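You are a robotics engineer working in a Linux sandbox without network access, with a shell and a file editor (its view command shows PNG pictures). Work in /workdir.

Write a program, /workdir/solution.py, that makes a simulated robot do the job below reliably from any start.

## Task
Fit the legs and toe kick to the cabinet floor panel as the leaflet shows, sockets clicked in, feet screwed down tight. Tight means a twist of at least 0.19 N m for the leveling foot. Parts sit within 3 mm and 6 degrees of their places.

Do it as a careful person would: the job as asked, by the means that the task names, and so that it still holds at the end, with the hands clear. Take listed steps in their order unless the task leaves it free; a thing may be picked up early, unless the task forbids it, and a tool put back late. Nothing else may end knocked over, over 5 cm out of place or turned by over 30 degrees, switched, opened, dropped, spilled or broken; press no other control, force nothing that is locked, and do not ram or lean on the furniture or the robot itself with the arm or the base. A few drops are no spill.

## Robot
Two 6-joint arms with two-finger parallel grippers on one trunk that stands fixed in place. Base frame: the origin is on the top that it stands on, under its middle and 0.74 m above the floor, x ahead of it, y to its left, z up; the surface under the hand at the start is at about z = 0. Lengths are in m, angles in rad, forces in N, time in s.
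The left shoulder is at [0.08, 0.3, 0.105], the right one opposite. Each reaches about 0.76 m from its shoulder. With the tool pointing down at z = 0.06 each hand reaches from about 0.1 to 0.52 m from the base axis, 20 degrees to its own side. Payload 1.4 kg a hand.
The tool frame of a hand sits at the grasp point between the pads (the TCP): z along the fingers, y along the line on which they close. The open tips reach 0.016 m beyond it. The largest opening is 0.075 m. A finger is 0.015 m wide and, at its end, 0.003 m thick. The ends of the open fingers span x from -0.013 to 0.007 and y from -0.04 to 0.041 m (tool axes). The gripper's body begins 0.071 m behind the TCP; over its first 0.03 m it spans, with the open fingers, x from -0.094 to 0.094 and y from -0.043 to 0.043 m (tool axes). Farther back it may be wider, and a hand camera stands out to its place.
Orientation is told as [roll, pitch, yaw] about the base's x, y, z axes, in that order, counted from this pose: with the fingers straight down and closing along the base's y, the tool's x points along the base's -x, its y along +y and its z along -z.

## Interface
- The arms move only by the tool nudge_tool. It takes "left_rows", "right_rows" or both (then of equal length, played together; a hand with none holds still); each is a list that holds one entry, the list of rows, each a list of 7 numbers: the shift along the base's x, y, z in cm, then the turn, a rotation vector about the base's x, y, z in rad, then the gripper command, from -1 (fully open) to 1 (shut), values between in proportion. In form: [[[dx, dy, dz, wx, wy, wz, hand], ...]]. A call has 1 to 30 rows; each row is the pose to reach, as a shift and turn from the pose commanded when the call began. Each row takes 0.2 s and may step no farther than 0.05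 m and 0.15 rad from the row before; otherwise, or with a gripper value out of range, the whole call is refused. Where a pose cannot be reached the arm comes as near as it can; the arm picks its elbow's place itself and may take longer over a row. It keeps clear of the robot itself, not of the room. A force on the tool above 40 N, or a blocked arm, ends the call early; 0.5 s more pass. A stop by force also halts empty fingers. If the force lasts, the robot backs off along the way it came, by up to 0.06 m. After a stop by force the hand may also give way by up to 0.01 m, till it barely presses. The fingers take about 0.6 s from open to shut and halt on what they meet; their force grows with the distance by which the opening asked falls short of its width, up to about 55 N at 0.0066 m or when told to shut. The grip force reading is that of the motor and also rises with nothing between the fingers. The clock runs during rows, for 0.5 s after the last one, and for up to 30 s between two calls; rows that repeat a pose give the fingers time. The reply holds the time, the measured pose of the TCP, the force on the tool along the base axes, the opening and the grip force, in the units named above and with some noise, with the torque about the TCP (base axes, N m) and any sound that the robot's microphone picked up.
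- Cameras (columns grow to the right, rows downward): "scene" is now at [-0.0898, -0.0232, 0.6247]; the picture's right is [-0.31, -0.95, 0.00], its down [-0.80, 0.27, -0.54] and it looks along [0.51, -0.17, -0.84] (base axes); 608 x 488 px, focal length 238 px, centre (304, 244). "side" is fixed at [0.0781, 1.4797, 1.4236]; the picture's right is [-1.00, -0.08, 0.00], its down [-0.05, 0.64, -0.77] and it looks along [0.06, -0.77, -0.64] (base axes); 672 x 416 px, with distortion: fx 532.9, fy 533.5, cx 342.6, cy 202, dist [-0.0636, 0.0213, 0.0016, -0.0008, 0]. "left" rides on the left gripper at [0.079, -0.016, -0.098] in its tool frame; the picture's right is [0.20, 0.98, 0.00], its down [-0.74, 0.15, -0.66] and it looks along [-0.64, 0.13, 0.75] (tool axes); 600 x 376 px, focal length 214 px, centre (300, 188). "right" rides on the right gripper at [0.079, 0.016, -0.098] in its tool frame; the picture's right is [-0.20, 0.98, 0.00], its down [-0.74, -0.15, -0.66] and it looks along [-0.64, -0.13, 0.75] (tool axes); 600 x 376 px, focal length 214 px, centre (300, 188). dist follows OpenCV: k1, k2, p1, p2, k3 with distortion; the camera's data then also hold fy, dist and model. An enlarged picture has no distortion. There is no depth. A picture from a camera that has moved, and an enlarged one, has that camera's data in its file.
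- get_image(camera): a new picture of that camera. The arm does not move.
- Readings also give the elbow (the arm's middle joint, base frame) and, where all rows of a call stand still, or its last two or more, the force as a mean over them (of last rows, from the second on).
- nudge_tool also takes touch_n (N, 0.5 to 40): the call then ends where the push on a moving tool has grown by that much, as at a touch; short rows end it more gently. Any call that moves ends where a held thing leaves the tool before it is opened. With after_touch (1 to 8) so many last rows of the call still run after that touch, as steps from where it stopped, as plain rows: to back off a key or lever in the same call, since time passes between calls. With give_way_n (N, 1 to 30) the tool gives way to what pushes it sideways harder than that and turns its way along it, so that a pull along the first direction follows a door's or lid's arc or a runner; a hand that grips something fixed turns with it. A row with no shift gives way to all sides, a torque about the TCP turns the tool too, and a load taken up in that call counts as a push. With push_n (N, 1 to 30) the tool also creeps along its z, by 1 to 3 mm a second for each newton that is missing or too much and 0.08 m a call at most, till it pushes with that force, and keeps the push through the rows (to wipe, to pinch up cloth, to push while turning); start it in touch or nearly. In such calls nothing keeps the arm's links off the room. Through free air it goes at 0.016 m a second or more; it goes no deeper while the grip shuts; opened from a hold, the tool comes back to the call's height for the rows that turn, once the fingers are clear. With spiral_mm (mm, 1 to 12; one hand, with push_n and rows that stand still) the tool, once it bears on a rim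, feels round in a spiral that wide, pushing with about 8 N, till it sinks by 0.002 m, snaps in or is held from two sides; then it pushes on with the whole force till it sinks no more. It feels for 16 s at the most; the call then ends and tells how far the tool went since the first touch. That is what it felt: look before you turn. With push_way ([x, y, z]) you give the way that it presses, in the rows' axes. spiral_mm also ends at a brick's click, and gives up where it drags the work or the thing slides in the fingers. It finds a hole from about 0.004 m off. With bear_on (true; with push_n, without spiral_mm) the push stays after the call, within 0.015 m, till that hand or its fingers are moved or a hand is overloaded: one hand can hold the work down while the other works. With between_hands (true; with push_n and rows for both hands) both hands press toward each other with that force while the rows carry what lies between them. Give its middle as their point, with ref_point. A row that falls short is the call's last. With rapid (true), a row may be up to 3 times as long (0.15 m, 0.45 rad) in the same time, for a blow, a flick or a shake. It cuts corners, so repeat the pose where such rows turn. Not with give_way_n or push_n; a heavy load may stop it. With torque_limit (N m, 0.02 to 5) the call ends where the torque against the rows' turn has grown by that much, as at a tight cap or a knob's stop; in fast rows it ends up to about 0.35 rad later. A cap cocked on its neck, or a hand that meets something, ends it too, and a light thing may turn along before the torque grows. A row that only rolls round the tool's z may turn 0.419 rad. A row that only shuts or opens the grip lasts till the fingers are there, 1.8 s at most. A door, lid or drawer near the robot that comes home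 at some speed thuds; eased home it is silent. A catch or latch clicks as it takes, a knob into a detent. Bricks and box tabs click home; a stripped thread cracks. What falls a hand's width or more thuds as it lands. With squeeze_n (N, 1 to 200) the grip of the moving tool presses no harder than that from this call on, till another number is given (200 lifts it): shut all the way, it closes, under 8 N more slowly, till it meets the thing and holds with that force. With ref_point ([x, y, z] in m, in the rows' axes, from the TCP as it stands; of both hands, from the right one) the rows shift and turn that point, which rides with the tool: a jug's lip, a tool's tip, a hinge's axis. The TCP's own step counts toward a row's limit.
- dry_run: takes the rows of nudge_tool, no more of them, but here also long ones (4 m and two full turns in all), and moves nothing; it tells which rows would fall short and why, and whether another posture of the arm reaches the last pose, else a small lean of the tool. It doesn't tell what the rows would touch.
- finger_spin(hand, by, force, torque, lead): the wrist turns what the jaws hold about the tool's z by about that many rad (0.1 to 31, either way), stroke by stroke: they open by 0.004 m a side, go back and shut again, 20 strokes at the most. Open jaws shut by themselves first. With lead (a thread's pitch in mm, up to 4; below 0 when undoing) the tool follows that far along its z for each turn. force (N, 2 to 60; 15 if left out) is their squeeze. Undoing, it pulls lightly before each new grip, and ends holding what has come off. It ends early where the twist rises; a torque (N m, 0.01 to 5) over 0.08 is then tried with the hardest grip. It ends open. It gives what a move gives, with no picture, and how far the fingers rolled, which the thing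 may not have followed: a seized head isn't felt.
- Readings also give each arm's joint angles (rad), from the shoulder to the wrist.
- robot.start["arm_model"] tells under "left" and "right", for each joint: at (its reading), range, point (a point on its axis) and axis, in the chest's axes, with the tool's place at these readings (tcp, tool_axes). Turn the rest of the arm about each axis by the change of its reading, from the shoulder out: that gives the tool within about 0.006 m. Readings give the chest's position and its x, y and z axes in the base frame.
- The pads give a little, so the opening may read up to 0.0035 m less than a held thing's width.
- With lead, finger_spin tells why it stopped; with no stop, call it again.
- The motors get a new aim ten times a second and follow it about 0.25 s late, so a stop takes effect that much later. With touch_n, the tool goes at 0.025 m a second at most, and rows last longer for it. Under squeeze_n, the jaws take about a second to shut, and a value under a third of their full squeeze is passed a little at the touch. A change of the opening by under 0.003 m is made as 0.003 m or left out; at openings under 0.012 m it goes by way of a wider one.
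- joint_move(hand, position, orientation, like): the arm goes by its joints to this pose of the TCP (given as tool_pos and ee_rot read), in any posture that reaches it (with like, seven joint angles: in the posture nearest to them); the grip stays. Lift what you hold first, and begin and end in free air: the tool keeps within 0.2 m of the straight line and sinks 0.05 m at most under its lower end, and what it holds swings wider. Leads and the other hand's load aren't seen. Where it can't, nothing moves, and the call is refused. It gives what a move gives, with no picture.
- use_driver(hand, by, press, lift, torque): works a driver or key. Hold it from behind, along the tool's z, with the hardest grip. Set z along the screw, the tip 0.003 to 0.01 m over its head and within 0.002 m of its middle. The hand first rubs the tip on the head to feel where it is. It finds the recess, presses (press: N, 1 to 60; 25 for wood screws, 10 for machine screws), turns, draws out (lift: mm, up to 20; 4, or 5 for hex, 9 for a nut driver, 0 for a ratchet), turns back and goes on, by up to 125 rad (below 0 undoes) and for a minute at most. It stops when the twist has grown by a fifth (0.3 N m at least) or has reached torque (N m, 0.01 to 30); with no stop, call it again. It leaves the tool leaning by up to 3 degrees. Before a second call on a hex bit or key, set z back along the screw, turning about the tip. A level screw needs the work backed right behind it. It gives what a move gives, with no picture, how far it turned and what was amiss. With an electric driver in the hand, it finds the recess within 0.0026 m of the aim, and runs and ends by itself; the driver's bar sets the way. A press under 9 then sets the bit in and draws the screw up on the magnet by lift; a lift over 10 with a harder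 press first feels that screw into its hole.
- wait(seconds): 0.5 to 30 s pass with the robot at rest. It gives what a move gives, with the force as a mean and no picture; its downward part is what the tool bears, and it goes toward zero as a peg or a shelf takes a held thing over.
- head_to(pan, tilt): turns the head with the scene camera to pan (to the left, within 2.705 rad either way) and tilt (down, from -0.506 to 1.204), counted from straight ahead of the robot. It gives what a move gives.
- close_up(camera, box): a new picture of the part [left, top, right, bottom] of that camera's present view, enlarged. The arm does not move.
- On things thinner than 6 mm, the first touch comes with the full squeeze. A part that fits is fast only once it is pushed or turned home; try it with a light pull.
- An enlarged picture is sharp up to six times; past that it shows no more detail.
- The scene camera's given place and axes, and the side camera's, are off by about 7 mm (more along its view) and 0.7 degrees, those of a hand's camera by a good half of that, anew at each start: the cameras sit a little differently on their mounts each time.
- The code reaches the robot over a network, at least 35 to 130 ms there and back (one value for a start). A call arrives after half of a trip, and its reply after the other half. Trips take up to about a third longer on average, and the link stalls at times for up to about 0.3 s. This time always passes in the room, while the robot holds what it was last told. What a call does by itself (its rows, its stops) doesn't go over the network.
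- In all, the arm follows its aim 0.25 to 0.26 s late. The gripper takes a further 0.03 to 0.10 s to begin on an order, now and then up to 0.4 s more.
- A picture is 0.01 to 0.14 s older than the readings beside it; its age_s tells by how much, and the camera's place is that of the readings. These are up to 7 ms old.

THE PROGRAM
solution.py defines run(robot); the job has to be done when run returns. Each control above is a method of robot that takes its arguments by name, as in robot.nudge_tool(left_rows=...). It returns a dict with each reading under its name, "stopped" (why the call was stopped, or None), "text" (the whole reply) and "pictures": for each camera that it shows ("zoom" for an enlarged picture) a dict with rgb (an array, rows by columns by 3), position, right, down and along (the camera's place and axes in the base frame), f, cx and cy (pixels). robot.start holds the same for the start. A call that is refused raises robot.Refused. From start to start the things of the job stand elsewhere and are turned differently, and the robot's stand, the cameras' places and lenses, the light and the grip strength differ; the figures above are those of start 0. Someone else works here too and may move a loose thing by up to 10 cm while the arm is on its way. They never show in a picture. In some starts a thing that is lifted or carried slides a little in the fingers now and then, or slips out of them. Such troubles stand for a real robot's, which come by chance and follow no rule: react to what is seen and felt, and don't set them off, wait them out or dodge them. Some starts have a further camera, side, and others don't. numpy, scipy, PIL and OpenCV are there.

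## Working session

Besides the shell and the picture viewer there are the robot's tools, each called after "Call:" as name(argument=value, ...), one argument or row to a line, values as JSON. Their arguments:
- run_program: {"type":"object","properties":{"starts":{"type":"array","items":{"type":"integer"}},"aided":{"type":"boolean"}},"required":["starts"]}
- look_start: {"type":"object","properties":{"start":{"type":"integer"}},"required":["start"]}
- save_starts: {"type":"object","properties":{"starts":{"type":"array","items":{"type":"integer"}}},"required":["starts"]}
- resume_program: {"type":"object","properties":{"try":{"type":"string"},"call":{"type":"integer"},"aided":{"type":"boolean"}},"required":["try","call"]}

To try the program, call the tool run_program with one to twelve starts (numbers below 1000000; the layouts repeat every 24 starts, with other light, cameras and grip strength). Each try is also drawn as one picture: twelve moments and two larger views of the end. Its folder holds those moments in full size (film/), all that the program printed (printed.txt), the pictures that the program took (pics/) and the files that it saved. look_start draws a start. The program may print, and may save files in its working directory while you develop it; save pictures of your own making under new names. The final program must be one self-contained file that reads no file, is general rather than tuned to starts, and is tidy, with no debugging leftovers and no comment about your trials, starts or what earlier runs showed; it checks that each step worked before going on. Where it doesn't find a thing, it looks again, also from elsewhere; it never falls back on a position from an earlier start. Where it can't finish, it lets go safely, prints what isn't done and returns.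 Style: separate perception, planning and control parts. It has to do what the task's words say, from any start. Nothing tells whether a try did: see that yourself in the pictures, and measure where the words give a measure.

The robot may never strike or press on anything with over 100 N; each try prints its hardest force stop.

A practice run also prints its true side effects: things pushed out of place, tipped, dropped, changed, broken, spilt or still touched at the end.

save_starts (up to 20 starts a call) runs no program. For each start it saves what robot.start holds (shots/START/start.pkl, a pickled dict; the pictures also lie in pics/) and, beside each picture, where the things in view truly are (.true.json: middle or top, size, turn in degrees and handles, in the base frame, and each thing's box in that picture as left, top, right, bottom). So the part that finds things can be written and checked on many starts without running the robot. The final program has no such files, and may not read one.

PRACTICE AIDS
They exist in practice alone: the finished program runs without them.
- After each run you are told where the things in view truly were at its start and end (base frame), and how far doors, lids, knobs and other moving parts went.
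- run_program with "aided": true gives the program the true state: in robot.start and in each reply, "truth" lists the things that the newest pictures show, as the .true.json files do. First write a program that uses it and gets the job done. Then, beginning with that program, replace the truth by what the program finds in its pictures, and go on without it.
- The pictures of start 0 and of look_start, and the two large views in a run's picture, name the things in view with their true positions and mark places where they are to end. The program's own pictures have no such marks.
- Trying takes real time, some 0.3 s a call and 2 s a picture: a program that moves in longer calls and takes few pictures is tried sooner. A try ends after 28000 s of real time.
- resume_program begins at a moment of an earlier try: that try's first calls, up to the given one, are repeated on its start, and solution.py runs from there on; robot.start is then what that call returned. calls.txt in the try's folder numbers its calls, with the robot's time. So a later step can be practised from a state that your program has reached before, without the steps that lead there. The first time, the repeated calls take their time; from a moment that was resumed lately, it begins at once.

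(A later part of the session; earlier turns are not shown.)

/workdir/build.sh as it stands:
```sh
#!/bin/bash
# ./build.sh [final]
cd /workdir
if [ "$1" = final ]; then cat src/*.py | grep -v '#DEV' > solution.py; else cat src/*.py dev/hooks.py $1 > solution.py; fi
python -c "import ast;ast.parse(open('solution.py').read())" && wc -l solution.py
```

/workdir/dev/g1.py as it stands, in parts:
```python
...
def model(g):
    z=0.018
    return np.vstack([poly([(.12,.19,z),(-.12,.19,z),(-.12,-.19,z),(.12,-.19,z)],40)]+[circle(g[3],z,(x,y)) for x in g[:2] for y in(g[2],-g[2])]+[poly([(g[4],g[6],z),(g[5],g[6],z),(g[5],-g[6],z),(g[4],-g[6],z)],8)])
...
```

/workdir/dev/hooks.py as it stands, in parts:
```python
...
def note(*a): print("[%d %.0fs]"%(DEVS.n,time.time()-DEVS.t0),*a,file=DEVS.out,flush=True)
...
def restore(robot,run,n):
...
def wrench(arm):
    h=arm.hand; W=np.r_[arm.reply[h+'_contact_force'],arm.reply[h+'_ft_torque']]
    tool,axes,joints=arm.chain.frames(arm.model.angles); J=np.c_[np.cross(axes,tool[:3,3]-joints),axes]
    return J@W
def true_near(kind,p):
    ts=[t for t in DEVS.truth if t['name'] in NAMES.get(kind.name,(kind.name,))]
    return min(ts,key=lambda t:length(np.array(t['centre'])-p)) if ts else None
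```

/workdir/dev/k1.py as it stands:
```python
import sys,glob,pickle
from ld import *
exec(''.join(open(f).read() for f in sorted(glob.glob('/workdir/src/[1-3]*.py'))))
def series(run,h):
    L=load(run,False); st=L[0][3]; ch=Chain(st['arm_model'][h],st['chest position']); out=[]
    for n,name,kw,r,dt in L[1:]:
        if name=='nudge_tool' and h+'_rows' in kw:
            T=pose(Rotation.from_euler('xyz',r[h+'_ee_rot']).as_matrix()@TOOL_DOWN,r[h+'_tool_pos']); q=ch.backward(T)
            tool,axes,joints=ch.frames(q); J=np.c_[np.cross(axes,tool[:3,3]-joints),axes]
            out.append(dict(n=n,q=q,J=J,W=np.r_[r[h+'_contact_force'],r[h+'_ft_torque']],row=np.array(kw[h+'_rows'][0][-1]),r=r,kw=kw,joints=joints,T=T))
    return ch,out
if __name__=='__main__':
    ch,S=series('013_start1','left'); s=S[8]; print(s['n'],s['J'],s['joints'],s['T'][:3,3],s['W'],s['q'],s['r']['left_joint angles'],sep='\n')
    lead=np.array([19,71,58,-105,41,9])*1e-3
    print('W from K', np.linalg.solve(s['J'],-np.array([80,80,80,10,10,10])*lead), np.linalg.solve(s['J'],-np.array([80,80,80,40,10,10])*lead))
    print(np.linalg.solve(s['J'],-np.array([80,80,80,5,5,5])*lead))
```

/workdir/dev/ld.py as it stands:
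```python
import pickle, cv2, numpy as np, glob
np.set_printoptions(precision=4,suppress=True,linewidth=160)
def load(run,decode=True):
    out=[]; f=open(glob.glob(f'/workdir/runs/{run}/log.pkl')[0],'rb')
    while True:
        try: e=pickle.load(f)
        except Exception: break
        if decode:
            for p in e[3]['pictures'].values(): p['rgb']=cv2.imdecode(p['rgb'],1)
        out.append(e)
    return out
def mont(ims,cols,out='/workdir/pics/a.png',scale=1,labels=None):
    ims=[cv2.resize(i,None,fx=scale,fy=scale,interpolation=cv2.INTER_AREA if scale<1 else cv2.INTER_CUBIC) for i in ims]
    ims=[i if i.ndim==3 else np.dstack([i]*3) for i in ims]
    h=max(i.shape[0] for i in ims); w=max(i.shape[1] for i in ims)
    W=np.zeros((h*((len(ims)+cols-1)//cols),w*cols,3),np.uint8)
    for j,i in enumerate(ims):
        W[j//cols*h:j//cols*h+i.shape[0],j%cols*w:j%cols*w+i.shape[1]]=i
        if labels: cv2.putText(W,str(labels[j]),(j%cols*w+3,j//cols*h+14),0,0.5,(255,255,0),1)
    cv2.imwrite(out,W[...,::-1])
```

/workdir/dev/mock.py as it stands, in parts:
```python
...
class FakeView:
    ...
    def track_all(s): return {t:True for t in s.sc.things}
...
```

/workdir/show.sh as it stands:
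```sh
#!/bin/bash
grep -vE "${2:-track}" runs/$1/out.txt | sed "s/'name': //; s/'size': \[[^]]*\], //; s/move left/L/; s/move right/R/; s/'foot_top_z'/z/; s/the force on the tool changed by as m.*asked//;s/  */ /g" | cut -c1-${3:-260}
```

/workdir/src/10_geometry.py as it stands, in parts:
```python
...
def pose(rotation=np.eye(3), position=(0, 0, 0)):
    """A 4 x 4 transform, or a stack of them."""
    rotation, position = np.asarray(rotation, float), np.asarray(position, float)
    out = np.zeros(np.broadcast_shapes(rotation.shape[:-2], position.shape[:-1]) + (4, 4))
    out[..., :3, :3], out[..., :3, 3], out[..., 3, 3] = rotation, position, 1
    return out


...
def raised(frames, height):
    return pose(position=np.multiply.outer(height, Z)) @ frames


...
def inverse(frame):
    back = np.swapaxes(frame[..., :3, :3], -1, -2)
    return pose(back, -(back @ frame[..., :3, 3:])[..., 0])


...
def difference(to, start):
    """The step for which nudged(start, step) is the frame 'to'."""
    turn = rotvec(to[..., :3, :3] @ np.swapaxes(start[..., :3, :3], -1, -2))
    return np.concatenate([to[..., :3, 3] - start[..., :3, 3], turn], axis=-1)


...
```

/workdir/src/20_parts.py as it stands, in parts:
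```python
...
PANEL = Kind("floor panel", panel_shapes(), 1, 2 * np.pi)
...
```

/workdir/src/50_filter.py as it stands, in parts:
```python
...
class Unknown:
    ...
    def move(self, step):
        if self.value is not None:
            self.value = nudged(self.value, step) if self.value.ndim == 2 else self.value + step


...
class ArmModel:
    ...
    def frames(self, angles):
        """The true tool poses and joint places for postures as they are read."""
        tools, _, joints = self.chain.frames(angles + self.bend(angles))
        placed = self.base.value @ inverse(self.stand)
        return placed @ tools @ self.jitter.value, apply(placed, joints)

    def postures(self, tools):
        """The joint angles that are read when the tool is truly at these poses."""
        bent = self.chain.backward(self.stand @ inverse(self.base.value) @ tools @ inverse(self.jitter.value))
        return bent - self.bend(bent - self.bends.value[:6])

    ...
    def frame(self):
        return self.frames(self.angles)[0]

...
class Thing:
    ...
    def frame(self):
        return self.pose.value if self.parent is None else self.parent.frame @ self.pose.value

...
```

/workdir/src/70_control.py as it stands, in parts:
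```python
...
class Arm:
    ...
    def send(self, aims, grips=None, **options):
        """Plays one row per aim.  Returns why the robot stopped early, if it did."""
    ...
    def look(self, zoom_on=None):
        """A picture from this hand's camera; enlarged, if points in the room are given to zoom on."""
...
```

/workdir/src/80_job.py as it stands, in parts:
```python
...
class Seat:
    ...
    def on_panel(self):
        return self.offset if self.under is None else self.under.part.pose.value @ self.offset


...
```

```bash
cd /workdir && ls runs/014_start1 runs/014_start1/film runs/012_start1 | head -80; ./show.sh 014_start1 | head -60; ls start0/pics
```

```text
runs/012_start1:
calls.txt
ck_119.pkl
ck_125.pkl
ck_149.pkl
ck_155.pkl
ck_179.pkl
ck_185.pkl
ck_26.pkl
ck_50.pkl
ck_56.pkl
ck_88.pkl
ck_94.pkl
film
film.png
log.pkl
out.txt
pics
printed.txt
solution.py

runs/014_start1:
calls.txt
film
film.png
log.pkl
out.txt
pics
printed.txt
solution.py

runs/014_start1/film:
00_79s.png
01_92s.png
02_98s.png
03_110s.png
04_124s.png
05_140s.png
06_149s.png
07_166s.png
08_190s.png
09_214s.png
10_225s.png
11_258s.png
[180 1s] L t 229.6 tool [359. -34.1 73. ] lead [ -4 -14 23 -20 -9 1] F [ 2.8 -3.8 2. ] T [0.1, 0.02, -0.01] w 0.0476 
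[180 1s] rel [ 1.9 -0.84 27.23 -3.43 -7.51 3.58] {'kick board clip', 'centre': [0.369, -0.036, 0.066], 'yaw': -90.0, 'tilt': 1, z: [0.05, 0.082]}
[181 40s] L t 247.4 tool [359.1 -33.9 67.7] lead [ -1 80 -158 156 2 14] F [-2. 2.3 10.4] T [0.21, 0.04, 0.06] w 0.0473 {'push_n': 12, 'spiral_mm': 4, 'push_way': [0, 0, -1]} the left tool went since the first touch: [0.0009, -0.0006, -0.0008]
[181 40s] rel [ 3.08 -2.22 22.08 -69.68 -56.78 -9.67] {'kick board clip', 'centre': [0.37, -0.037, 0.061], 'yaw': -92.0, 'tilt': 2, z: [0.045, 0.077]}
[181 40s] _gripper_force: 0.1
right_joint angles: [-0.799, -0.337, 0.0, 1.791, 1.429, 1.6, 0.026]
right_elbow: [0.013, -0.252, 0.3539]
left joints allow a turn about the tool's z of: [2.443, -1.745]
the left tool went since the first touch: [0.0009, -0.0006, -0.0008]
chest position: [-0.0, -0.0001, 0.1051]
chest axes: [[1.0, 0.0, 0.0001], [0.0, 1.0, 0.0], [-0.0001, 0.0, 1.0]]
head pan, tilt: [-0.375, 0.995]
[182 41s] rel [ 3.96 -3.11 23.82 -72.96 -56.42 -9.21] {'kick board clip', 'centre': [0.37, -0.037, 0.061], 'yaw': -92.0, 'tilt': 2, z: [0.045, 0.077]}
[183 46s] L t 250.1 tool [357.8 -32.4 70.9] lead [ -1 117 -39 14 -3 7] F [-0.4 -0.9 1.2] T [0.12, 0.08, -0.03] w 0.0476 {'touch_n': 15} STOP row 6 (left hand): the force on the tool changed by as much as w
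[183 46s] rel [ 3.35 -2.2 25.62 -129.08 -114.41 -3.62] {'kick board clip', 'centre': [0.369, -0.036, 0.061], 'yaw': -94.0, 'tilt': 5, z: [0.042, 0.079]}
[184 48s] L t 251.1 tool [357.8 -32.4 70.9] lead [0 0 0 0 0 0] F [-0.1 0.2 2. ] T [0.1, 0.05, -0.02] w 0.0476 
[184 48s] rel [ 3.35 -2.2 25.62 -129.08 -114.41 -3.62] {'kick board clip', 'centre': [0.369, -0.036, 0.06], 'yaw': -94.0, 'tilt': 5, z: [0.042, 0.079]}
[185 55s] L t 254.6 tool [358.1 -32.8 48. ] lead [ 0 13 -116 134 3 2] F [-1.8 1.3 17.3] T [0.15, -0.11, 0.01] w 0.0476 {'push_n': 20, 'push_way': [0, 0, -1]} 
[185 55s] rel [ 4. -3.06 2.89 -152.61 -133.34 -6.58] {'kick board clip', 'centre': [0.369, -0.036, 0.04], 'yaw': -95.0, 'tilt': 4, z: [0.022, 0.058]}
[185 55s] 25]
right_ft_torque: [-0.02, 0.01, -0.04]
right_width: 0.0638
right_gripper_force: 0.1
right_joint angles: [-0.799, -0.337, 0.0, 1.791, 1.429, 1.602, 0.026]
right_elbow: [0.013, -0.252, 0.3539]
left joints allow a turn about the tool's z of: [2.443, -1.745]
chest position: [-0.0, -0.0001, 0.1051]
chest axes: [[1.0, 0.0, 0.0002], [0.0, 1.0, 0.0], [-0.0002, 0.0, 1.0]]
head pan, tilt: [-0.375, 0.995]
[186 57s] L t 255.5 tool [357.5 -32.3 48.8] lead [ -1 18 24 -31 1 3] F [ 0.6 -0.1 0.2] T [0.12, 0.04, 0.0] w 0.0476 {'touch_n': 1} STOP row 1 (left hand): the force on the tool changed by as much as w
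[186 57s] rel [ 3.5 -2.55 3.69 -151.06 -134.09 -8. ] {'kick board clip', 'centre': [0.369, -0.036, 0.039], 'yaw': -95.0, 'tilt': 4, z: [0.021, 0.057]}
[187 58s] L t 256.5 tool [357.8 -32.1 48.9] lead [ 0 -18 -39 46 0 0] F [-0.7 0.9 -0.7] T [-0.09, -0.09, -0.03] w 0.0476 {'touch_n': 3} STOP row 1 (left hand): the force on the tool changed by as much as w
[187 58s] rel [ 3.8 -2.34 3.79 -151.01 -134.17 -7.01] {'kick board clip', 'centre': [0.369, -0.036, 0.039], 'yaw': -95.0, 'tilt': 4, z: [0.021, 0.057]}
[188 60s] L t 257.4 tool [357.4 -32.5 48.9] lead [-1 0 0 0 0 0] F [-1.2 2.4 -0.3] T [-0.09, -0.07, 0.0] w 0.0476 
[188 60s] rel [ 3.4 -2.74 3.78 -151.05 -134.09 -8. ] {'kick board clip', 'centre': [0.369, -0.036, 0.039], 'yaw': -95.0, 'tilt': 4, z: [0.021, 0.057]}
[189 61s] rel [ 2.67 -2.32 2.72 -150.08 -132.71 -5.92] {'kick board clip', 'centre': [0.369, -0.036, 0.039], 'yaw': -95.0, 'tilt': 4, z: [0.021, 0.057]}
000_left.json
000_left.png
000_right.json
000_right.png
000_scene.json
000_scene.png
000_side.json
000_side.png
```

View /workdir/start0/pics/000_scene.png

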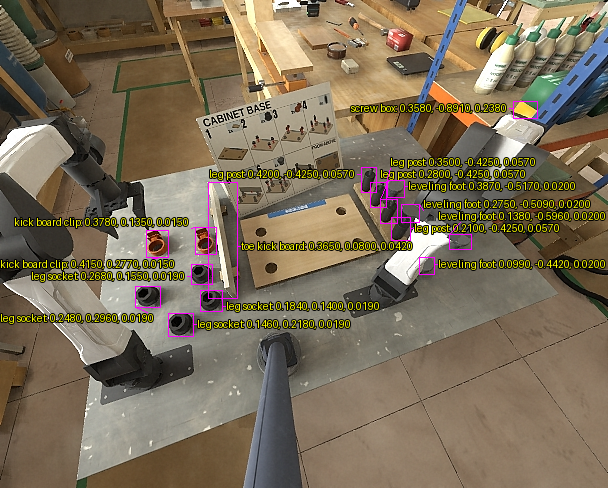

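```bash
cd /workdir && ./show.sh 013_start1 | head -50; tail -22 runs/013_start1/solution.py
```

```text
[51 2s] L t 81.0 tool [360.4 -35.5 55.4] lead [ 3 2 16 -14 -1 2] F [ 2.4 -2. 2.1] T [0.1, 0.04, -0.03] w 0.0389 
[51 2s] rel [ 2.53 0.77 8.96 -3.7 -3.54 3.12] tau [-0.19 -0.95 -1.29 -0.66 -0.09 0.12]
[52 4s] L t 82.4 tool [359.7 -35.4 52.7] lead [ 2 7 21 -24 -1 1] F [ 3.3 -2.2 4.1] T [0.21, 0.03, 0.0] w 0.0389 
[52 4s] rel [ 1.85 0.88 6.26 -3.62 -3.53 3.08] tau [-0.47 -1.78 -1.99 -0.83 -0.07 0.2 ]
[53 6s] L t 83.7 tool [359.6 -35. 51.7] lead [ 3 16 27 -35 -1 3] F [ 3.6 -1.5 5.3] T [0.26, 0.02, -0.03] w 0.0389 
[53 6s] rel [ 1.85 1.26 5.27 -6.36 -6.49 1.71] tau [-0.75 -2.25 -2.24 -0.78 0. 0.17]
[54 8s] L t 85.1 tool [359.2 -35.7 50.9] lead [ 4 18 41 -53 9 3] F [ 5.1 -2.9 7.4] T [0.3, 0.06, -0.01] w 0.0389 
[54 8s] rel [ 1.21 0.31 4.46 -12.87 0.37 3.32] tau [-0.87 -3.2 -3.29 -1.23 -0.16 0.29]
[55 10s] L t 86.5 tool [358.7 -35.4 49.5] lead [ 7 35 30 -49 16 2] F [ 2.9 -0.8 8.7] T [0.34, 0.03, 0.02] w 0.0389 
[55 10s] rel [ 0.81 0.15 3.07 -24.44 -2.32 6.73] tau [-0.77 -3.58 -2.86 -0.58 -0.2 0.19]
[56 12s] L t 87.8 tool [358.8 -35.3 49. ] lead [ 9 38 46 -70 20 5] F [ 4.5 -0.2 11.8] T [0.34, 0.04, 0.03] w 0.0389 
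[56 12s] rel [ 0.77 0.15 2.57 -27.08 1.35 5.44] tau [-1.5 -4.93 -3.91 -0.83 -0.21 0.25]
[57 14s] L t 89.2 tool [359.1 -34.9 48.5] lead [ 15 46 51 -81 32 8] F [ 4. -0.1 14.6] T [0.34, 0.09, -0.02] w 0.0389 
[57 14s] rel [ 0.87 0.14 1.99 -37.73 7.01 7.61] tau [-1.31 -6.05 -4.52 -0.75 -0.52 0.2 ]
[58 15s] L t 90.6 tool [359. -34.7 47.7] lead [ 16 58 52 -89 35 8] F [ 4.2 2.2 18.7] T [0.41, 0.05, 0.03] w 0.0389 
[58 15s] rel [ 0.87 0.15 1.2 -42.65 4.11 8.53] tau [-2.1 -7.69 -5.28 -0.56 -0.47 0.21]
[59 17s] L t 91.9 tool [359. -34.4 46.8] lead [ 19 71 58 -105 41 9] F [ 4.4 2.6 18. ] T [0.41, 0.14, 0.04] w 0.0389 
[59 17s] rel [ 0.82 0.17 0.32 -49.76 5.68 10. ] tau [-2.29 -7.32 -5.01 -0.46 -0.42 0.24]
[60 19s] L t 93.3 tool [359.2 -34.2 47.7] lead [ 19 49 16 -41 41 9] F [-2.4 6.1 7.7] T [-0.05, 0.17, -0.03] w 0.0389 
[60 19s] rel [ 1. 0.37 1.23 -49.77 5.68 9.99] tau [-0.95 -2.83 -0.43 1.21 -0.28 -0.21]
[61 21s] L t 94.7 tool [358.6 -34.8 49.2] lead [ 9 27 -16 8 21 4] F [-8.4 7.8 -1.9] T [-0.27, -0.03, 0.01] w 0.0389 
[61 21s] rel [ 0.68 0.53 2.72 -29.62 -1.56 5.97] tau [ 0.55 1.22 3.42 2.45 0. -0.51]
[62 22s] L t 96.0 tool [358.7 -35.4 49.7] lead [ 7 9 -6 3 18 2] F [-7.7 7.1 -3.8] T [-0.3, -0.01, -0.01] w 0.0389 
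[62 22s] rel [ 0.48 0.34 3.23 -19.05 7.35 6.56] tau [ 0.54 1.97 3.62 2.26 0.11 -0.49]
[63 23s] {'leg socket', 'centre': [0.356, -0.035, 0.032], 'yaw': -90.0, 'tilt': 1, z: [0.012, 0.051]}
[64 25s] L t 97.8 tool [359.4 -35.3 50.3] lead [ 2 -5 -8 10 1 1] F [-1.9 1.7 -3. ] T [-0.17, 0.04, -0.01] w 0.0389 
[64 25s] rel [ 0.98 0.49 3.85 -20.32 9.53 6.3 ] tau [ 0.15 1.33 1.41 0.56 0.07 -0.13]
[65 27s] L t 99.2 tool [359.5 -34.5 50.8] lead [ 3 -5 -20 23 1 2] F [-4.7 3.4 -5.5] T [-0.29, 0.0, 0.01] w 0.0389 
[65 27s] rel [ 1.03 1.3 4.37 -19.88 10.38 7.13] tau [ 0.58 2.44 2.83 1.24 0.11 -0.27]
[66 28s] L t 100.6 tool [359.4 -34.3 51. ] lead [ 3 -12 -24 27 0 1] F [-5.1 3.3 -6.3] T [-0.3, -0.06, 0.02] w 0.0389 
[66 28s] rel [ 0.83 1.67 4.58 -15.28 14.63 8.06] tau [ 0.73 2.74 3.05 1.25 0.15 -0.29]
[67 30s] L t 101.9 tool [358.7 -34.1 52.5] lead [ 2 -19 -23 23 0 0] F [-5.1 2.9 -8.4] T [-0.29, 0.0, 0.03] w 0.0389 
[67 30s] rel [-0.18 2.08 6.11 -9.24 21.48 8.49] tau [ 0.84 3.65 3.57 1.27 0.23 -0.25]
[68 31s] L t 103.3 tool [358. -34.1 55.9] lead [ 0 -19 -24 22 -2 -4] F [-6. 4.2 -8.8] T [-0.25, -0.04, -0.03] w 0.0389 
[68 31s] rel [-0.91 2.2 9.52 -5.08 22.65 9.94] tau [ 0.83 3.86 4.04 1.61 0.37 -0.38]
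[69 33s] L t 104.7 tool [358.8 -34. 50.9] lead [ 3 -9 20 -27 -1 -2] F [ 0.2 -0.4 0.3] T [0.11, 0.0, 0.03] w 0.0389 
[69 33s] rel [-0.04 2.19 4.52 -9.03 19.26 9.75] tau [ 0.02 -0.08 -0.12 -0.03 0.04 0.06]
[69 33s] {'cabinet floor panel', 'centre': [0.299, -0.169, 0.009], 'yaw': -90.0, 'tilt': 0, z: [0.0, 0.018]}
[70 34s] L t 106.0 tool [359.8 -33. 50.4] lead [ -1 20 17 -51 1 -8] F [ 1.2 -1.3 5. ] T [0.36, -0.02, 0.1] w 0.0389 
[70 34s] rel [ 1.03 3.08 3.94 -12.22 19.78 11.93] tau [-0.12 -1.99 -1.58 -0.27 -0.11 0.2 ]
[71 36s] L t 107.4 tool [356.6 -34.5 50. ] lead [ 9 12 28 -28 1 7] F [ 4.8 -1.8 6. ] T [0.2, 0.13, -0.07] w 0.0389 
[71 36s] rel [ -1.33 0.97 3.6 -29.08 -2.11 6.73] tau [-1.03 -2.55 -2.71 -1.01 -0.1 0.2 ]
[72 38s] L t 108.8 tool [358.7 -32.4 49.9] lead [ -4 16 20 -22 3 -11] F [ 1.4 -2.8 4.3] T [0.33, 0.01, 0.08] w 0.0389 
[72 38s] rel [ 0.66 3.04 3.45 -30.5 -0.39 11.58] tau [ 0.27 -1.74 -1.72 -0.53 -0.25 0.22]
[73 39s] L t 110.1 tool [357.1 -34.9 49.8] lead [ 11 32 -6 -28 3 9] F [-5.4 8.1 1.2] T [-0.23, -0.12, 0.03] w 0.0389 
[73 39s] rel [ -1.3 0.82 3.41 -22.93 9.13 7.43] tau [-0.57 -0.25 1.95 1.86 0.21 -0.39]
[74 41s] L t 111.5 tool [357.6 -34.2 49.9] lead [ 3 19 15 -33 4 0] F [0.7 0. 4. ] T [0.25, 0.03, 0.0] w 0.0389 
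[74 41s] rel [ -0.76 1.45 3.53 -24.77 7.87 7.79] tau [-0.24 -1.53 -1.04 -0.02 -0.05 0.06]
[75 42s] L t 112.9 tool [357.4 -34.4 50.1] lead [ 3 9 32 -44 5 39] F [ 8.6 -3.8 5.7] T [0.31, 0.08, -0.37] w 0.0389 
[75 42s] rel [ -0.9 1.17 3.72 -26.85 5.39 22.27] tau [-1.43 -2.62 -3.73 -1.93 0.18 0.09]
    h=arm.hand; W=np.r_[arm.reply[h+'_contact_force'],arm.reply[h+'_ft_torque']]
    tool,axes,joints=arm.chain.frames(arm.model.angles); J=np.c_[np.cross(axes,tool[:3,3]-joints),axes]
    return J@W
def true_near(kind,p):
    ts=[t for t in DEVS.truth if t['name'] in NAMES.get(kind.name,(kind.name,))]
    return min(ts,key=lambda t:length(np.array(t['centre'])-p)) if ts else None
def run(robot):
    job,m=restore(robot,'012_start1',50); arm,seat,turn=m['arm'],m['seat'],m['turn']; thing=arm.load; panel=job.scene.panel
    def rel(): return 1e3*difference(thing.frame,panel.frame@seat.on_panel@turn)
    def go(T):
        q=arm.model.postures(T); arm.send(np.linspace(arm.aim,q,5)[1:]); note('      rel',rel(),'tau',wrench(arm))
    T0=arm.model.frame
    for d in (10,16,22,28,34,40,46,52,60,40,20,14): go(raised(T0,-d*MM))
    arm.look().track_all(); note(true_near(SOCKET,thing.frame[:3,3]))
    T1=arm.model.frame
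    for d in (4,8,12,16,20,0): go(raised(T1,d*MM))
    note(true_near(PANEL,T1[:3,3]))
    T1=raised(T1,-.012)
    for s in ((6,0),(-6,0),(0,6),(0,-6),(0,0)): go(shift(*np.multiply(s,MM))@T1)
    c=shift(*thing.frame[:3,3])
    for a in (3,6,10,0): go(c@spin(a*DEG)@inverse(c)@T1)
    arm.look().track_all(); note(true_near(SOCKET,thing.frame[:3,3]),true_near(PANEL,T1[:3,3]))
```

```bash
cd /workdir/dev && cat > k2.py <<'E'
from k1 import *
import re
from scipy.optimize import least_squares
ch,S=series('013_start1','left')
leads={}
for l in open('/workdir/runs/013_start1/out.txt'):
    m=re.match(r'\[(\d+) .*lead \[([^\]]*)\]',l)
    if m: leads[int(m[1])]=np.array(m[2].split(),float)*1e-3
D=[(s['J'].T,leads[s['n']],s['W']) for s in S if s['n'] in leads]
def pred(p,J,lead,mode):
    tau=-(p[:6]*lead+p[6:12])
    if mode==0: return np.linalg.solve(J@J.T+p[12]**2*np.eye(6),J@tau)
    if mode==1: return np.linalg.solve(J@J.T+np.diag([p[12]**2]*3+[p[13]**2]*3),J@tau)
    if mode==2:
        return np.r_[np.linalg.solve(J[:3]@J[:3].T+p[12]**2*np.eye(3),J[:3]@tau),np.linalg.solve(J@J.T+p[13]**2*np.eye(6),J@tau)[3:]]
for mode in range(3):
    f=lambda p:np.concatenate([(pred(p,J,l,mode)-W)/np.r_[1,1,1,.04,.04,.04] for J,l,W in D])
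    r=least_squares(f,np.r_[80,80,80,10,10,10,np.zeros(6),.05,.05],x_scale='jac',loss='soft_l1')
    print(mode,r.x,np.sqrt(np.mean(r.fun.reshape(-1,6)**2,0)))
print(D[8][0])
for J,l,W in D: print(l*1e3,W)
E
python k2.py
```

```text
0 [103.5945  32.1376 122.3287  15.6537  -0.6226   8.786   -0.0398   1.2579  -0.3592  -0.4612   0.1019   0.062    0.2449   0.05  ] [2.7825 2.0349 4.3067 1.8501 2.2823 4.0023]
1 [144.2971 112.2389 215.701   42.6174   3.9963  33.5487  -0.4501  -0.3913  -1.8315   0.248   -0.0982  -0.1356   0.1882   1.6982] [2.1134 1.1273 1.4797 2.2027 1.9161 2.0893]
2 [ 84.3067  47.5106 145.7284  30.263    4.9126   9.4705  -0.0019   0.3665  -0.3356  -0.0357   0.0211   0.0209   0.       0.2813] [2.5575 1.338  3.1506 2.5119 3.0432 3.6386]
[[-0.3386 -0.0437 -0.2125 -0.1756  0.1006  0.0386]
 [-0.2938  0.0355  0.1723  0.1424  0.1156 -0.021 ]
 [-0.     -0.4215 -0.2714 -0.0237 -0.0777  0.0012]
 [ 0.      0.6298  0.6298  0.6298  0.7749  0.0831]
 [ 0.      0.7767  0.7767  0.7767 -0.6283  0.2088]
 [-1.      0.      0.      0.      0.0685  0.9744]]
[  3.   2.  16. -14.  -1.   2.] [ 2.4  -2.    2.1   0.1   0.04 -0.03]
[  2.   7.  21. -24.  -1.   1.] [ 3.3  -2.2   4.1   0.21  0.03  0.  ]
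[  3.  16.  27. -35.  -1.   3.] [ 3.6  -1.5   5.3   0.26  0.02 -0.03]
[  4.  18.  41. -53.   9.   3.] [ 5.1  -2.9   7.4   0.3   0.06 -0.01]
[  7.  35.  30. -49.  16.   2.] [ 2.9  -0.8   8.7   0.34  0.03  0.02]
[  9.  38.  46. -70.  20.   5.] [ 4.5  -0.2  11.8   0.34  0.04  0.03]
[ 15.  46.  51. -81.  32.   8.] [ 4.   -0.1  14.6   0.34  0.09 -0.02]
[ 16.  58.  52. -89.  35.   8.] [ 4.2   2.2  18.7   0.41  0.05  0.03]
[  19.   71.   58. -105.   41.    9.] [ 4.4   2.6  18.    0.41  0.14  0.04]
[ 19.  49.  16. -41.  41.   9.] [-2.4   6.1   7.7  -0.05  0.17 -0.03]
[  9.  27. -16.   8.  21.   4.] [-8.4   7.8  -1.9  -0.27 -0.03  0.01]
[ 7.  9. -6.  3. 18.  2.] [-7.7   7.1  -3.8  -0.3  -0.01 -0.01]
[ 2. -5. -8. 10.  1.  1.] [-1.9   1.7  -3.   -0.17  0.04 -0.01]
[  3.  -5. -20.  23.   1.   2.] [-4.7   3.4  -5.5  -0.29  0.    0.01]
[  3. -12. -24.  27.   0.   1.] [-5.1   3.3  -6.3  -0.3  -0.06  0.02]
[  2. -19. -23.  23.   0.   0.] [-5.1   2.9  -8.4  -0.29  0.    0.03]
[  0. -19. -24.  22.  -2.  -4.] [-6.    4.2  -8.8  -0.25 -0.04 -0.03]
[  3.  -9.  20. -27.  -1.  -2.] [ 0.2  -0.4   0.3   0.11  0.    0.03]
[ -1.  20.  17. -51.   1.  -8.] [ 1.2  -1.3   5.    0.36 -0.02  0.1 ]
[  9.  12.  28. -28.   1.   7.] [ 4.8  -1.8   6.    0.2   0.13 -0.07]
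[ -4.  16.  20. -22.   3. -11.] [ 1.4  -2.8   4.3   0.33  0.01  0.08]
[ 11.  32.  -6. -28.   3.   9.] [-5.4   8.1   1.2  -0.23 -0.12  0.03]
[  3.  19.  15. -33.   4.   0.] [0.7  0.   4.   0.25 0.03 0.  ]
[  3.   9.  32. -44.   5.  39.] [ 8.6  -3.8   5.7   0.31  0.08 -0.37]
[  5.  12.  24. -35.   9.  49.] [ 5.   -0.6   4.7   0.19  0.06 -0.37]
[  7.  16.  18. -30.  14.  52.] [-0.2   2.9   4.5  -0.07 -0.09 -0.35]
[  4.  28.  -1. -22.   7. -29.] [-5.6   4.1   2.6   0.08 -0.03  0.36]
```

```bash
cd /workdir && cat > dev/x.py <<'E'
def run(robot):
    job,m=restore(robot,'012_start1',50); arm,seat,turn=m['arm'],m['seat'],m['turn']; thing=arm.load; panel=job.scene.panel
    def rel(): note('      rel',1e3*difference(thing.frame,panel.frame@seat.on_panel@turn),true_near(thing.kind,thing.frame[:3,3]))
    goal=panel.frame@seat.on_panel@turn@inverse(thing.pose.value)
    arm.move(raised(goal,.003),.004); rel()
    q0=arm.model.postures(raised(goal,.003))
    tool,axes,joints=arm.chain.frames(q0); p=(arm.model.frame@thing.pose.value)[:3,3]
    tool,joints2=arm.model.frames(q0)
    Jz=np.cross(axes,p-joints2)@Z
    note('Jz',Jz)
    for K in ([80,80,80,10,10,10],):
        for F in (5,10,15,20,25,30,35,20,10,0):
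            q=q0-F*Jz/np.array(K)
            arm.send(np.linspace(arm.aim,q,5)[1:]); rel()
    arm.look().track_all(); rel()
    for j,d in ((0,.03),(1,.03),(2,.03),(3,.1),(4,.1),(5,.1)):
        q1=q0-15*Jz/np.array(K)
        for s in (1,-1):
            q=q1+s*d*np.eye(6)[j]
            arm.send(np.linspace(arm.aim,q,4)[1:]); note('      j',j,s,'dq',1e3*(arm.model.angles-q0),'tau',wrench(arm))
    note(true_near(PANEL,p))
E
./build.sh dev/x.py
```

```text
1785 solution.py
```

Call:
resume_program(
  try="012_start1",
  call=50,
  aided=true,
)

```text
start 1: the program ran to its end; ended at 109 s after 24 calls; force stops 0; side effects: base socket2 is still touched; picture: runs/015_start1/film.png
truly, at the start (base frame, m): leg post middle [0.21, -0.425, 0.057], turned -90.0 degrees; leg post middle [0.28, -0.425, 0.057], turned -90.0 degrees; leg post middle [0.35, -0.425, 0.057], turned -90.0 degrees; leg post middle [0.42, -0.425, 0.057], turned -90.0 degrees; kick board clip middle [0.399, 0.171, 0.015], turned -74.0 degrees; kick board clip middle [0.392, 0.279, 0.015], turned -89.0 degrees; toe kick board middle [0.365, 0.08, 0.042], turned 0.0 degrees; leg socket middle [0.149, 0.159, 0.019], turned -90.0 degrees; leveling foot middle [0.113, -0.508, 0.02], turned -76.0 degrees; leg socket middle [0.195, 0.249, 0.019], turned -96.0 degrees; leveling foot middle [0.109, -0.594, 0.02], turned -56.0 degrees; leg socket middle [0.285, 0.158, 0.019], turned -79.0 degrees; leveling foot middle [0.378, -0.549, 0.02], turned -77.0 degrees; leg socket middle [0.289, 0.273, 0.019], turned -31.0 degrees; leveling foot middle [0.264, -0.51, 0.02], turned -72.0 degrees; screw box middle [0.358, -0.891, 0.238], turned -86.0 degrees
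truly, at the end (base frame, m): leg post middle [0.21, -0.425, 0.057], turned -90.0 degrees; leg post middle [0.28, -0.425, 0.057], turned -90.0 degrees; leg post middle [0.35, -0.425, 0.057], turned -90.0 degrees; leg post middle [0.42, -0.425, 0.057], turned -90.0 degrees; kick board clip middle [0.399, 0.171, 0.015], turned -74.0 degrees; kick board clip middle [0.392, 0.279, 0.015], turned -89.0 degrees; toe kick board middle [0.365, 0.08, 0.042], turned 0.0 degrees; leg socket middle [0.149, 0.159, 0.019], turned -90.0 degrees; leveling foot middle [0.113, -0.508, 0.02], turned -76.0 degrees; leg socket middle [0.195, 0.249, 0.019], turned -96.0 degrees; leveling foot middle [0.109, -0.594, 0.02], turned -56.0 degrees; leg socket middle [0.355, -0.035, 0.027], turned -91.0 degrees; leveling foot middle [0.378, -0.549, 0.02], turned -77.0 degrees; leg socket middle [0.289, 0.273, 0.019], turned -31.0 degrees; leveling foot middle [0.264, -0.51, 0.02], turned -72.0 degrees; cabinet floor panel middle [0.3, -0.17, 0.009], turned -90.0 degrees
```

```bash
cd /workdir && ./show.sh 015_start1 | head -70
```

```text
[51 1s] L t 80.8 tool [358.7 -36.2 52.4] lead [ 5 13 18 -18 4 -2] F [ 3.3 -2. 4.9] T [0.17, 0.06, 0.0] w 0.0389 
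[51 1s] rel [ 0.84 0.27 6.04 -0.9 -2.73 -0.26] {'leg socket', 'centre': [0.355, -0.035, 0.035], 'yaw': -90.0, 'tilt': 0, z: [0.015, 0.054]}
[51 1s] Jz [ 0. -0.42 -0.27 -0.02 -0.07 0. ]
[52 3s] L t 82.2 tool [359.4 -34.9 51.7] lead [ 3 29 23 1 29 2] F [ 1.5 -0.7 5.6] T [0.13, 0.06, -0.02] w 0.0389 
[52 3s] rel [ 1.59 1.61 5.28 2.6 -4.61 0.68] {'leg socket', 'centre': [0.355, -0.035, 0.034], 'yaw': -90.0, 'tilt': 0, z: [0.015, 0.053]}
[53 4s] L t 83.6 tool [359. -34.8 49. ] lead [ 2 53 33 15 60 1] F [ 0.6 -0.5 9. ] T [0.15, 0.0, -0.07] w 0.0389 
[53 4s] rel [ 1.19 1.86 2.58 6.24 -4.29 0.3 ] {'leg socket', 'centre': [0.355, -0.035, 0.033], 'yaw': -90.0, 'tilt': 0, z: [0.013, 0.052]}
[54 6s] L t 85.0 tool [358.4 -33.5 47.1] lead [ 3 78 46 23 92 1] F [-2.7 2.1 12.3] T [-0.09, -0.07, 0.0] w 0.0389 
[54 6s] rel [ 0.44 3.37 0.71 11.68 -0.49 1.31] {'leg socket', 'centre': [0.355, -0.035, 0.032], 'yaw': -90.0, 'tilt': 0, z: [0.013, 0.051]}
[55 8s] L t 86.3 tool [357.7 -33.6 45.4] lead [ 1 100 63 30 125 2] F [-1.5 1.8 17. ] T [-0.02, -0.02, -0.03] w 0.0389 
[55 8s] rel [-0.33 3.41 -0.99 15.34 2.05 -1.34] {'leg socket', 'centre': [0.355, -0.035, 0.031], 'yaw': -90.0, 'tilt': 0, z: [0.012, 0.05]}
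[56 9s] L t 87.7 tool [357.4 -32.8 40.8] lead [ 1 121 72 46 156 1] F [ 0.3 0.2 20.6] T [-0.24, -0.12, 0.04] w 0.0389 heard: snap
[56 9s] rel [-0.74 4.48 -5.57 21.71 5.41 -0.32] {'leg socket', 'centre': [0.355, -0.035, 0.027], 'yaw': -90.0, 'tilt': 0, z: [0.008, 0.046]}
[57 11s] L t 89.0 tool [356.3 -31.9 38.5] lead [ 0 143 86 51 188 1] F [ 1.6 -0.7 26.1] T [-0.1, -0.12, 0.09] w 0.0389 
[57 11s] rel [-2.04 5.61 -7.84 28.09 10.96 -1.56] {'leg socket', 'centre': [0.355, -0.035, 0.027], 'yaw': -90.0, 'tilt': 0, z: [0.008, 0.046]}
[58 13s] L t 90.4 tool [355.4 -30.9 33.6] lead [ 1 159 102 58 221 2] F [-0.2 -1.3 28.6] T [-0.09, 0.0, -0.05] w 0.0389 
[58 13s] rel [ -3.29 6.97 -12.7 36.81 20.92 -1.55] {'leg socket', 'centre': [0.355, -0.035, 0.027], 'yaw': -90.0, 'tilt': 0, z: [0.008, 0.046]}
[59 15s] L t 91.8 tool [358.7 -33.1 42. ] lead [ 3 92 63 33 124 1] F [-0.5 0.2 17.3] T [-0.21, -0.21, 0.03] w 0.0389 
[59 15s] rel [ 0.5 4.1 -4.36 19.54 5.54 1.76] {'leg socket', 'centre': [0.355, -0.035, 0.027], 'yaw': -90.0, 'tilt': 0, z: [0.008, 0.046]}
[60 16s] L t 93.2 tool [358.7 -34.8 43.9] lead [ 0 42 32 19 58 2] F [ 2.6 -1.5 7.1] T [0.25, 0.22, -0.14] w 0.0389 
[60 16s] rel [ 0.68 2.17 -2.5 13.69 0.86 -1.14] {'leg socket', 'centre': [0.355, -0.035, 0.027], 'yaw': -90.0, 'tilt': 0, z: [0.008, 0.046]}
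[61 18s] L t 94.5 tool [359.1 -35.9 45.8] lead [ 2 -9 1 4 -2 1] F [ 0.3 -1.4 -1.3] T [0.05, 0.13, -0.06] w 0.0389 
[61 18s] rel [ 1.01 0.71 -0.63 4.37 2.51 1.39] {'leg socket', 'centre': [0.355, -0.035, 0.027], 'yaw': -90.0, 'tilt': 0, z: [0.008, 0.046]}
[62 19s] rel [ 0.49 0.14 -0.84 2.33 4.04 0.22] {'leg socket', 'centre': [0.355, -0.035, 0.027], 'yaw': -90.0, 'tilt': 0, z: [0.008, 0.046]}
[63 20s] L t 96.1 tool [357.1 -35.4 42.3] lead [26 68 47 27 86 -2] F [ 1.8 2.6 13.6] T [-0.11, 0.12, -0.02] w 0.0389 
[63 20s] j 0 1 dq [ 4.32 11.53 2.41 -1.95 15.55 1.49] tau [-1.35 -5.71 -3.49 -0.12 -0.6 0. ]
[64 22s] L t 97.2 tool [360.1 -31.8 41.9] lead [-23 66 49 23 87 2] F [-5.8 -1.5 9.4] T [0.13, -0.48, 0.05] w 0.0389 
[64 22s] j 0 -1 dq [-6.65 13.57 1.05 1.81 14.68 -2.14] tau [ 2.34 -4.04 -1.81 0.38 -1.01 -0.2 ]
[65 24s] L t 98.4 tool [357.9 -33.6 41.2] lead [ 1 93 50 21 87 1] F [-6.9 5.3 14.4] T [-0.25, -0.59, 0.21] w 0.0389 
[65 24s] j 1 1 dq [-0.51 16.22 -0.49 3.5 14.13 -1.46] tau [ 0.57 -6.15 -2.03 1.19 -0.88 -0.28]
[66 25s] L t 99.6 tool [358. -34. 42.8] lead [ 0 40 46 26 87 0] F [ 4. -3.4 9.6] T [0.33, 0.5, -0.18] w 0.0389 
[66 25s] j 1 -1 dq [ 0.18 9.72 4.05 -1.63 14.5 -0.64] tau [-0.18 -3.77 -3.37 -0.77 -0.73 0.15]
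[67 27s] L t 100.8 tool [358.1 -33.3 41.8] lead [ 1 74 65 37 86 2] F [ 5.6 -4. 16.4] T [0.46, 0.34, -0.15] w 0.0389 
[67 27s] j 2 1 dq [ -0.95 5.27 15.36 -12.13 15.2 -2.17] tau [-0.57 -6.78 -5.67 -1.3 -0.9 0.24]
[68 28s] L t 101.9 tool [358.9 -33.7 42.5] lead [ 2 60 30 14 87 2] F [-5.3 4.4 7.9] T [-0.47, -0.31, 0.18] w 0.0389 
[68 28s] j 2 -1 dq [ -1.98 19.31 -10.36 10.53 14.1 -2.95] tau [ 0.32 -3.46 -0.75 0.94 -0.72 -0.2 ]
[69 30s] L t 103.1 tool [357.7 -33.1 42.7] lead [ 1 60 61 108 86 2] F [ 7.5 -6.4 11.4] T [-0.07, -0.1, -0.12] w 0.0389 
[69 30s] j 3 1 dq [ -0.9 18.89 -11.05 16.81 15.12 -2.68] tau [-0.53 -5.52 -5.77 -2.55 -0.77 0.28]
[70 31s] L t 104.3 tool [360.2 -34.4 42.2] lead [ 2 66 49 -69 86 1] F [ 1.6 -0.6 15.3] T [0.08, -0.01, 0.08] w 0.0389 
[70 31s] j 3 -1 dq [-2.16 13.49 0.75 -6.86 15.42 -1.21] tau [-0.44 -6.54 -4.46 -0.58 -0.89 0.16]
[71 33s] L t 105.7 tool [359.3 -32.1 41.5] lead [ -2 69 46 25 168 -2] F [-4.1 2.6 10.1] T [-0.18, 0.42, -0.02] w 0.0389 
[71 33s] j 4 1 dq [ 1.73 10.32 3.43 -0.23 33.6 1.65] tau [ 0.63 -3.77 -1.15 1.16 -1.19 -0.19]
[72 35s] L t 106.9 tool [357.1 -35.8 42.8] lead [ 0 66 48 28 -1 3] F [ 4.3 -1. 12.2] T [0.12, -0.46, 0.03] w 0.0389 
[72 35s] j 4 -1 dq [ 0.05 13.5 1.7 -2.9 2.24 -3.77] tau [-1.2 -5.67 -4.56 -1.37 -0.15 0.16]
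[73 36s] L t 108.0 tool [358.2 -33.8 41.7] lead [ 1 68 44 25 88 77] F [-0.7 3.9 11.7] T [-0.48, -0.39, -0.52] w 0.0389 
[73 36s] j 5 1 dq [-0.55 11.45 6.03 -0.33 13.35 22.52] tau [-0.39 -5.36 -2.87 -0.08 -0.54 -0.72]
[74 38s] L t 109.2 tool [357.5 -34.1 42.1] lead [ 0 67 45 32 88 -71] F [ 1.9 -2.4 13.6] T [0.38, 0.4, 0.46] w 0.0389 
[74 38s] j 5 -1 dq [ -0.16 12. 4.53 -7.02 12.84 -29.17] tau [-0.4 -5.37 -3.85 -0.35 -0.98 0.67]
[74 38s] {'cabinet floor panel', 'centre': [0.3, -0.17, 0.009], 'yaw': -90.0, 'tilt': 0, z: [0.0, 0.018]}
```

```bash
cd /workdir
cat > dev/x.py <<'E'
def run(robot):
    job,m=restore(robot,'012_start1',50); arm,seat,turn=m['arm'],m['seat'],m['turn']; thing=arm.load; panel=job.scene.panel
    arm.move(raised(arm.model.frame,.02))
    a0=arm.aim.copy(); q0=arm.model.angles.copy()
    def go(d,n=3):
        arm.send(np.linspace(arm.aim,a0+d*1e-3*np.array([1,1,-1,1,1,1]),n+1)[1:]); note('   d',d,'dq',1e3*(arm.model.angles-q0),'lead',1e3*(arm.aim-arm.model.angles))
    for d in (30,30,30,32,34,36,30,24,18,14,10,6,2,-2,-2,-2,-4,-30,-10,-6,-2,2,6): go(d)
    for amp in (20,20):
        k=np.arange(16); seq=amp*1e-3*(1-k/15)*np.cos(np.pi*k/2)
        arm.send(a0+seq[:,None]*np.ones(6)); note('   dither dq',1e3*(arm.model.angles-q0),'lead',1e3*(arm.aim-arm.model.angles))
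        go(-30)
E
./build.sh dev/x.py
```

```text
1775 solution.py
```

Call:
resume_program(
  try="012_start1",
  call=50,
)

```text
start 1: the program ran to its end; ended at 118 s after 28 calls; force stops 0; side effects: base socket2 is still touched; picture: runs/016_start1/film.png
truly, at the start (base frame, m): leg post middle [0.21, -0.425, 0.057], turned -90.0 degrees; leg post middle [0.28, -0.425, 0.057], turned -90.0 degrees; leg post middle [0.35, -0.425, 0.057], turned -90.0 degrees; leg post middle [0.42, -0.425, 0.057], turned -90.0 degrees; kick board clip middle [0.399, 0.171, 0.015], turned -74.0 degrees; kick board clip middle [0.392, 0.279, 0.015], turned -89.0 degrees; toe kick board middle [0.365, 0.08, 0.042], turned 0.0 degrees; leg socket middle [0.149, 0.159, 0.019], turned -90.0 degrees; leveling foot middle [0.113, -0.508, 0.02], turned -76.0 degrees; leg socket middle [0.195, 0.249, 0.019], turned -96.0 degrees; leveling foot middle [0.109, -0.594, 0.02], turned -56.0 degrees; leg socket middle [0.285, 0.158, 0.019], turned -79.0 degrees; leveling foot middle [0.378, -0.549, 0.02], turned -77.0 degrees; leg socket middle [0.289, 0.273, 0.019], turned -31.0 degrees; leveling foot middle [0.264, -0.51, 0.02], turned -72.0 degrees; screw box middle [0.358, -0.891, 0.238], turned -86.0 degrees
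truly, at the end (base frame, m): leg post middle [0.21, -0.425, 0.057], turned -90.0 degrees; leg post middle [0.28, -0.425, 0.057], turned -90.0 degrees; leg post middle [0.35, -0.425, 0.057], turned -90.0 degrees; leg post middle [0.42, -0.425, 0.057], turned -90.0 degrees; kick board clip middle [0.399, 0.171, 0.015], turned -74.0 degrees; kick board clip middle [0.392, 0.279, 0.015], turned -89.0 degrees; toe kick board middle [0.365, 0.08, 0.042], turned 0.0 degrees; leg socket middle [0.149, 0.159, 0.019], turned -90.0 degrees; leveling foot middle [0.113, -0.508, 0.02], turned -76.0 degrees; leg socket middle [0.195, 0.249, 0.019], turned -96.0 degrees; leveling foot middle [0.109, -0.594, 0.02], turned -56.0 degrees; leg socket middle [0.358, -0.035, 0.071], turned -91.0 degrees; leveling foot middle [0.378, -0.549, 0.02], turned -77.0 degrees; leg socket middle [0.289, 0.273, 0.019], turned -31.0 degrees; leveling foot middle [0.264, -0.51, 0.02], turned -72.0 degrees; cabinet floor panel middle [0.3, -0.17, 0.009], turned -90.0 degrees
```

```bash
cd /workdir && ./show.sh 016_start1 move | head -70
```

```text
[52 2s] d 30 dq [ 29.98 2.3 -31.89 32.05 10.83 15.25] lead [ 5.78 7.65 -4.11 3.95 14.72 13.06]
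[53 3s] d 30 dq [ 29.7 2.52 -32.75 32.87 9.77 12.98] lead [ 6.05 7.44 -3.25 3.13 15.79 15.32]
[54 4s] d 30 dq [ 29.88 2.82 -33.24 33.02 9.77 13.16] lead [ 5.88 7.14 -2.76 2.98 15.78 15.14]
[55 5s] d 32 dq [ 32.21 2.53 -32.71 32.25 14.02 21.44] lead [ 5.55 9.42 -5.29 5.75 13.54 8.87]
[56 6s] d 34 dq [ 33.02 2.07 -31.55 31.44 14.05 22.26] lead [ 6.73 11.89 -8.45 8.56 15.51 10.04]
[57 7s] d 36 dq [ 35.37 1.78 -30.71 31.48 13.93 24.48] lead [ 6.38 14.17 -11.29 10.52 17.63 9.82]
[58 8s] d 30 dq [ 35.16 0.94 -29.91 31.68 15.95 26.21] lead [ 0.6 9.01 -6.09 4.32 9.61 2.1 ]
[59 10s] d 24 dq [ 30.75 4.13 -36.89 35.74 13.82 21.83] lead [-1. -0.17 6.89 -5.74 5.73 0.47]
[60 11s] d 18 dq [ 25.34 5.66 -28.74 34.05 12.11 20.13] lead [ -1.59 -7.71 4.74 -10.05 1.44 -3.83]
[61 12s] d 14 dq [ 22.4 4.34 -27.79 32.92 12.44 17.47] lead [ -2.64 -10.39 7.79 -12.92 -2.88 -5.17]
[62 13s] d 10 dq [ 20.77 1.78 -17.74 19.22 12.73 18.85] lead [ -5.02 -11.82 1.74 -3.22 -7.18 -10.55]
[63 14s] d 6 dq [ 16.72 2.53 -17.78 19. 12.61 15.76] lead [ -4.97 -16.58 5.78 -7. -11.06 -11.46]
[64 15s] d 2 dq [ 15.26 2.68 -18.13 19.07 11.59 9.42] lead [ -7.51 -20.73 10.13 -11.07 -14.04 -9.12]
[65 16s] d -2 dq [ 8.9 -1.68 -8.98 13.46 5.62 7.26] lead [ -5.15 -20.36 4.98 -9.46 -12.06 -10.95]
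[66 17s] d -2 dq [ 8.9 -1.68 -8.98 13.46 5.62 7.26] lead [ -5.15 -20.36 4.98 -9.46 -12.06 -10.95]
[67 18s] d -2 dq [ 8.75 -1.33 -9.94 14.09 5.61 7.1 ] lead [ -5. -20.72 5.94 -10.09 -12.06 -10.8 ]
[68 19s] d -4 dq [ 4.84 -1.21 -9.01 13.21 -2.62 -2.64] lead [ -3.08 -22.83 7.01 -11.21 -5.82 -3.06]
[69 20s] d -30 dq [-18.43 -27.8 14.72 -8.84 -19.99 -23.42] lead [ -5.82 -22.24 9.28 -15.16 -14.46 -8.28]
[70 21s] d -10 dq [-10.05 -28.84 15.77 -9.16 -17.8 -20.12] lead [ 5.81 -1.21 -11.77 5.16 3.36 8.42]
[71 23s] d -6 dq [ -6.4 -28.66 13.38 -6.05 -18.98 -20.6 ] lead [ 6.16 2.62 -13.38 6.05 8.54 12.91]
[72 24s] d -2 dq [ 0.19 -28.02 1.3 0.67 -14.74 -8.44] lead [ 3.56 5.98 -5.3 3.33 8.29 4.74]
[73 25s] d 2 dq [ 2.55 -26.93 -0.92 3.73 -15.08 -8.45] lead [ 5.2 8.88 -7.08 4.27 12.63 8.76]
[74 26s] d 6 dq [ 7.34 -22.88 -8.51 8.87 -10.23 -7.15] lead [ 4.41 8.84 -3.49 3.13 11.79 11.45]
[75 30s] dither dq [ 6.17 -18.36 -8.2 10.1 -5.1 -2.69] lead [-0.42 -1.68 2.2 -4.1 0.66 1. ]
[76 31s] d -30 dq [-20.51 -25.69 11.31 -7.56 -25.18 -27.26] lead [ -3.73 -24.35 12.69 -16.44 -9.27 -4.44]
[77 35s] dither dq [ 6.12 -19.26 -8.45 11.07 -6.09 -2.69] lead [-0.36 -0.78 2.45 -5.07 1.64 0.99]
[78 37s] d -30 dq [-20.96 -22.23 5.54 -4.22 -23.27 -26. ] lead [ -3.28 -27.81 18.46 -19.78 -11.17 -5.69]
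```

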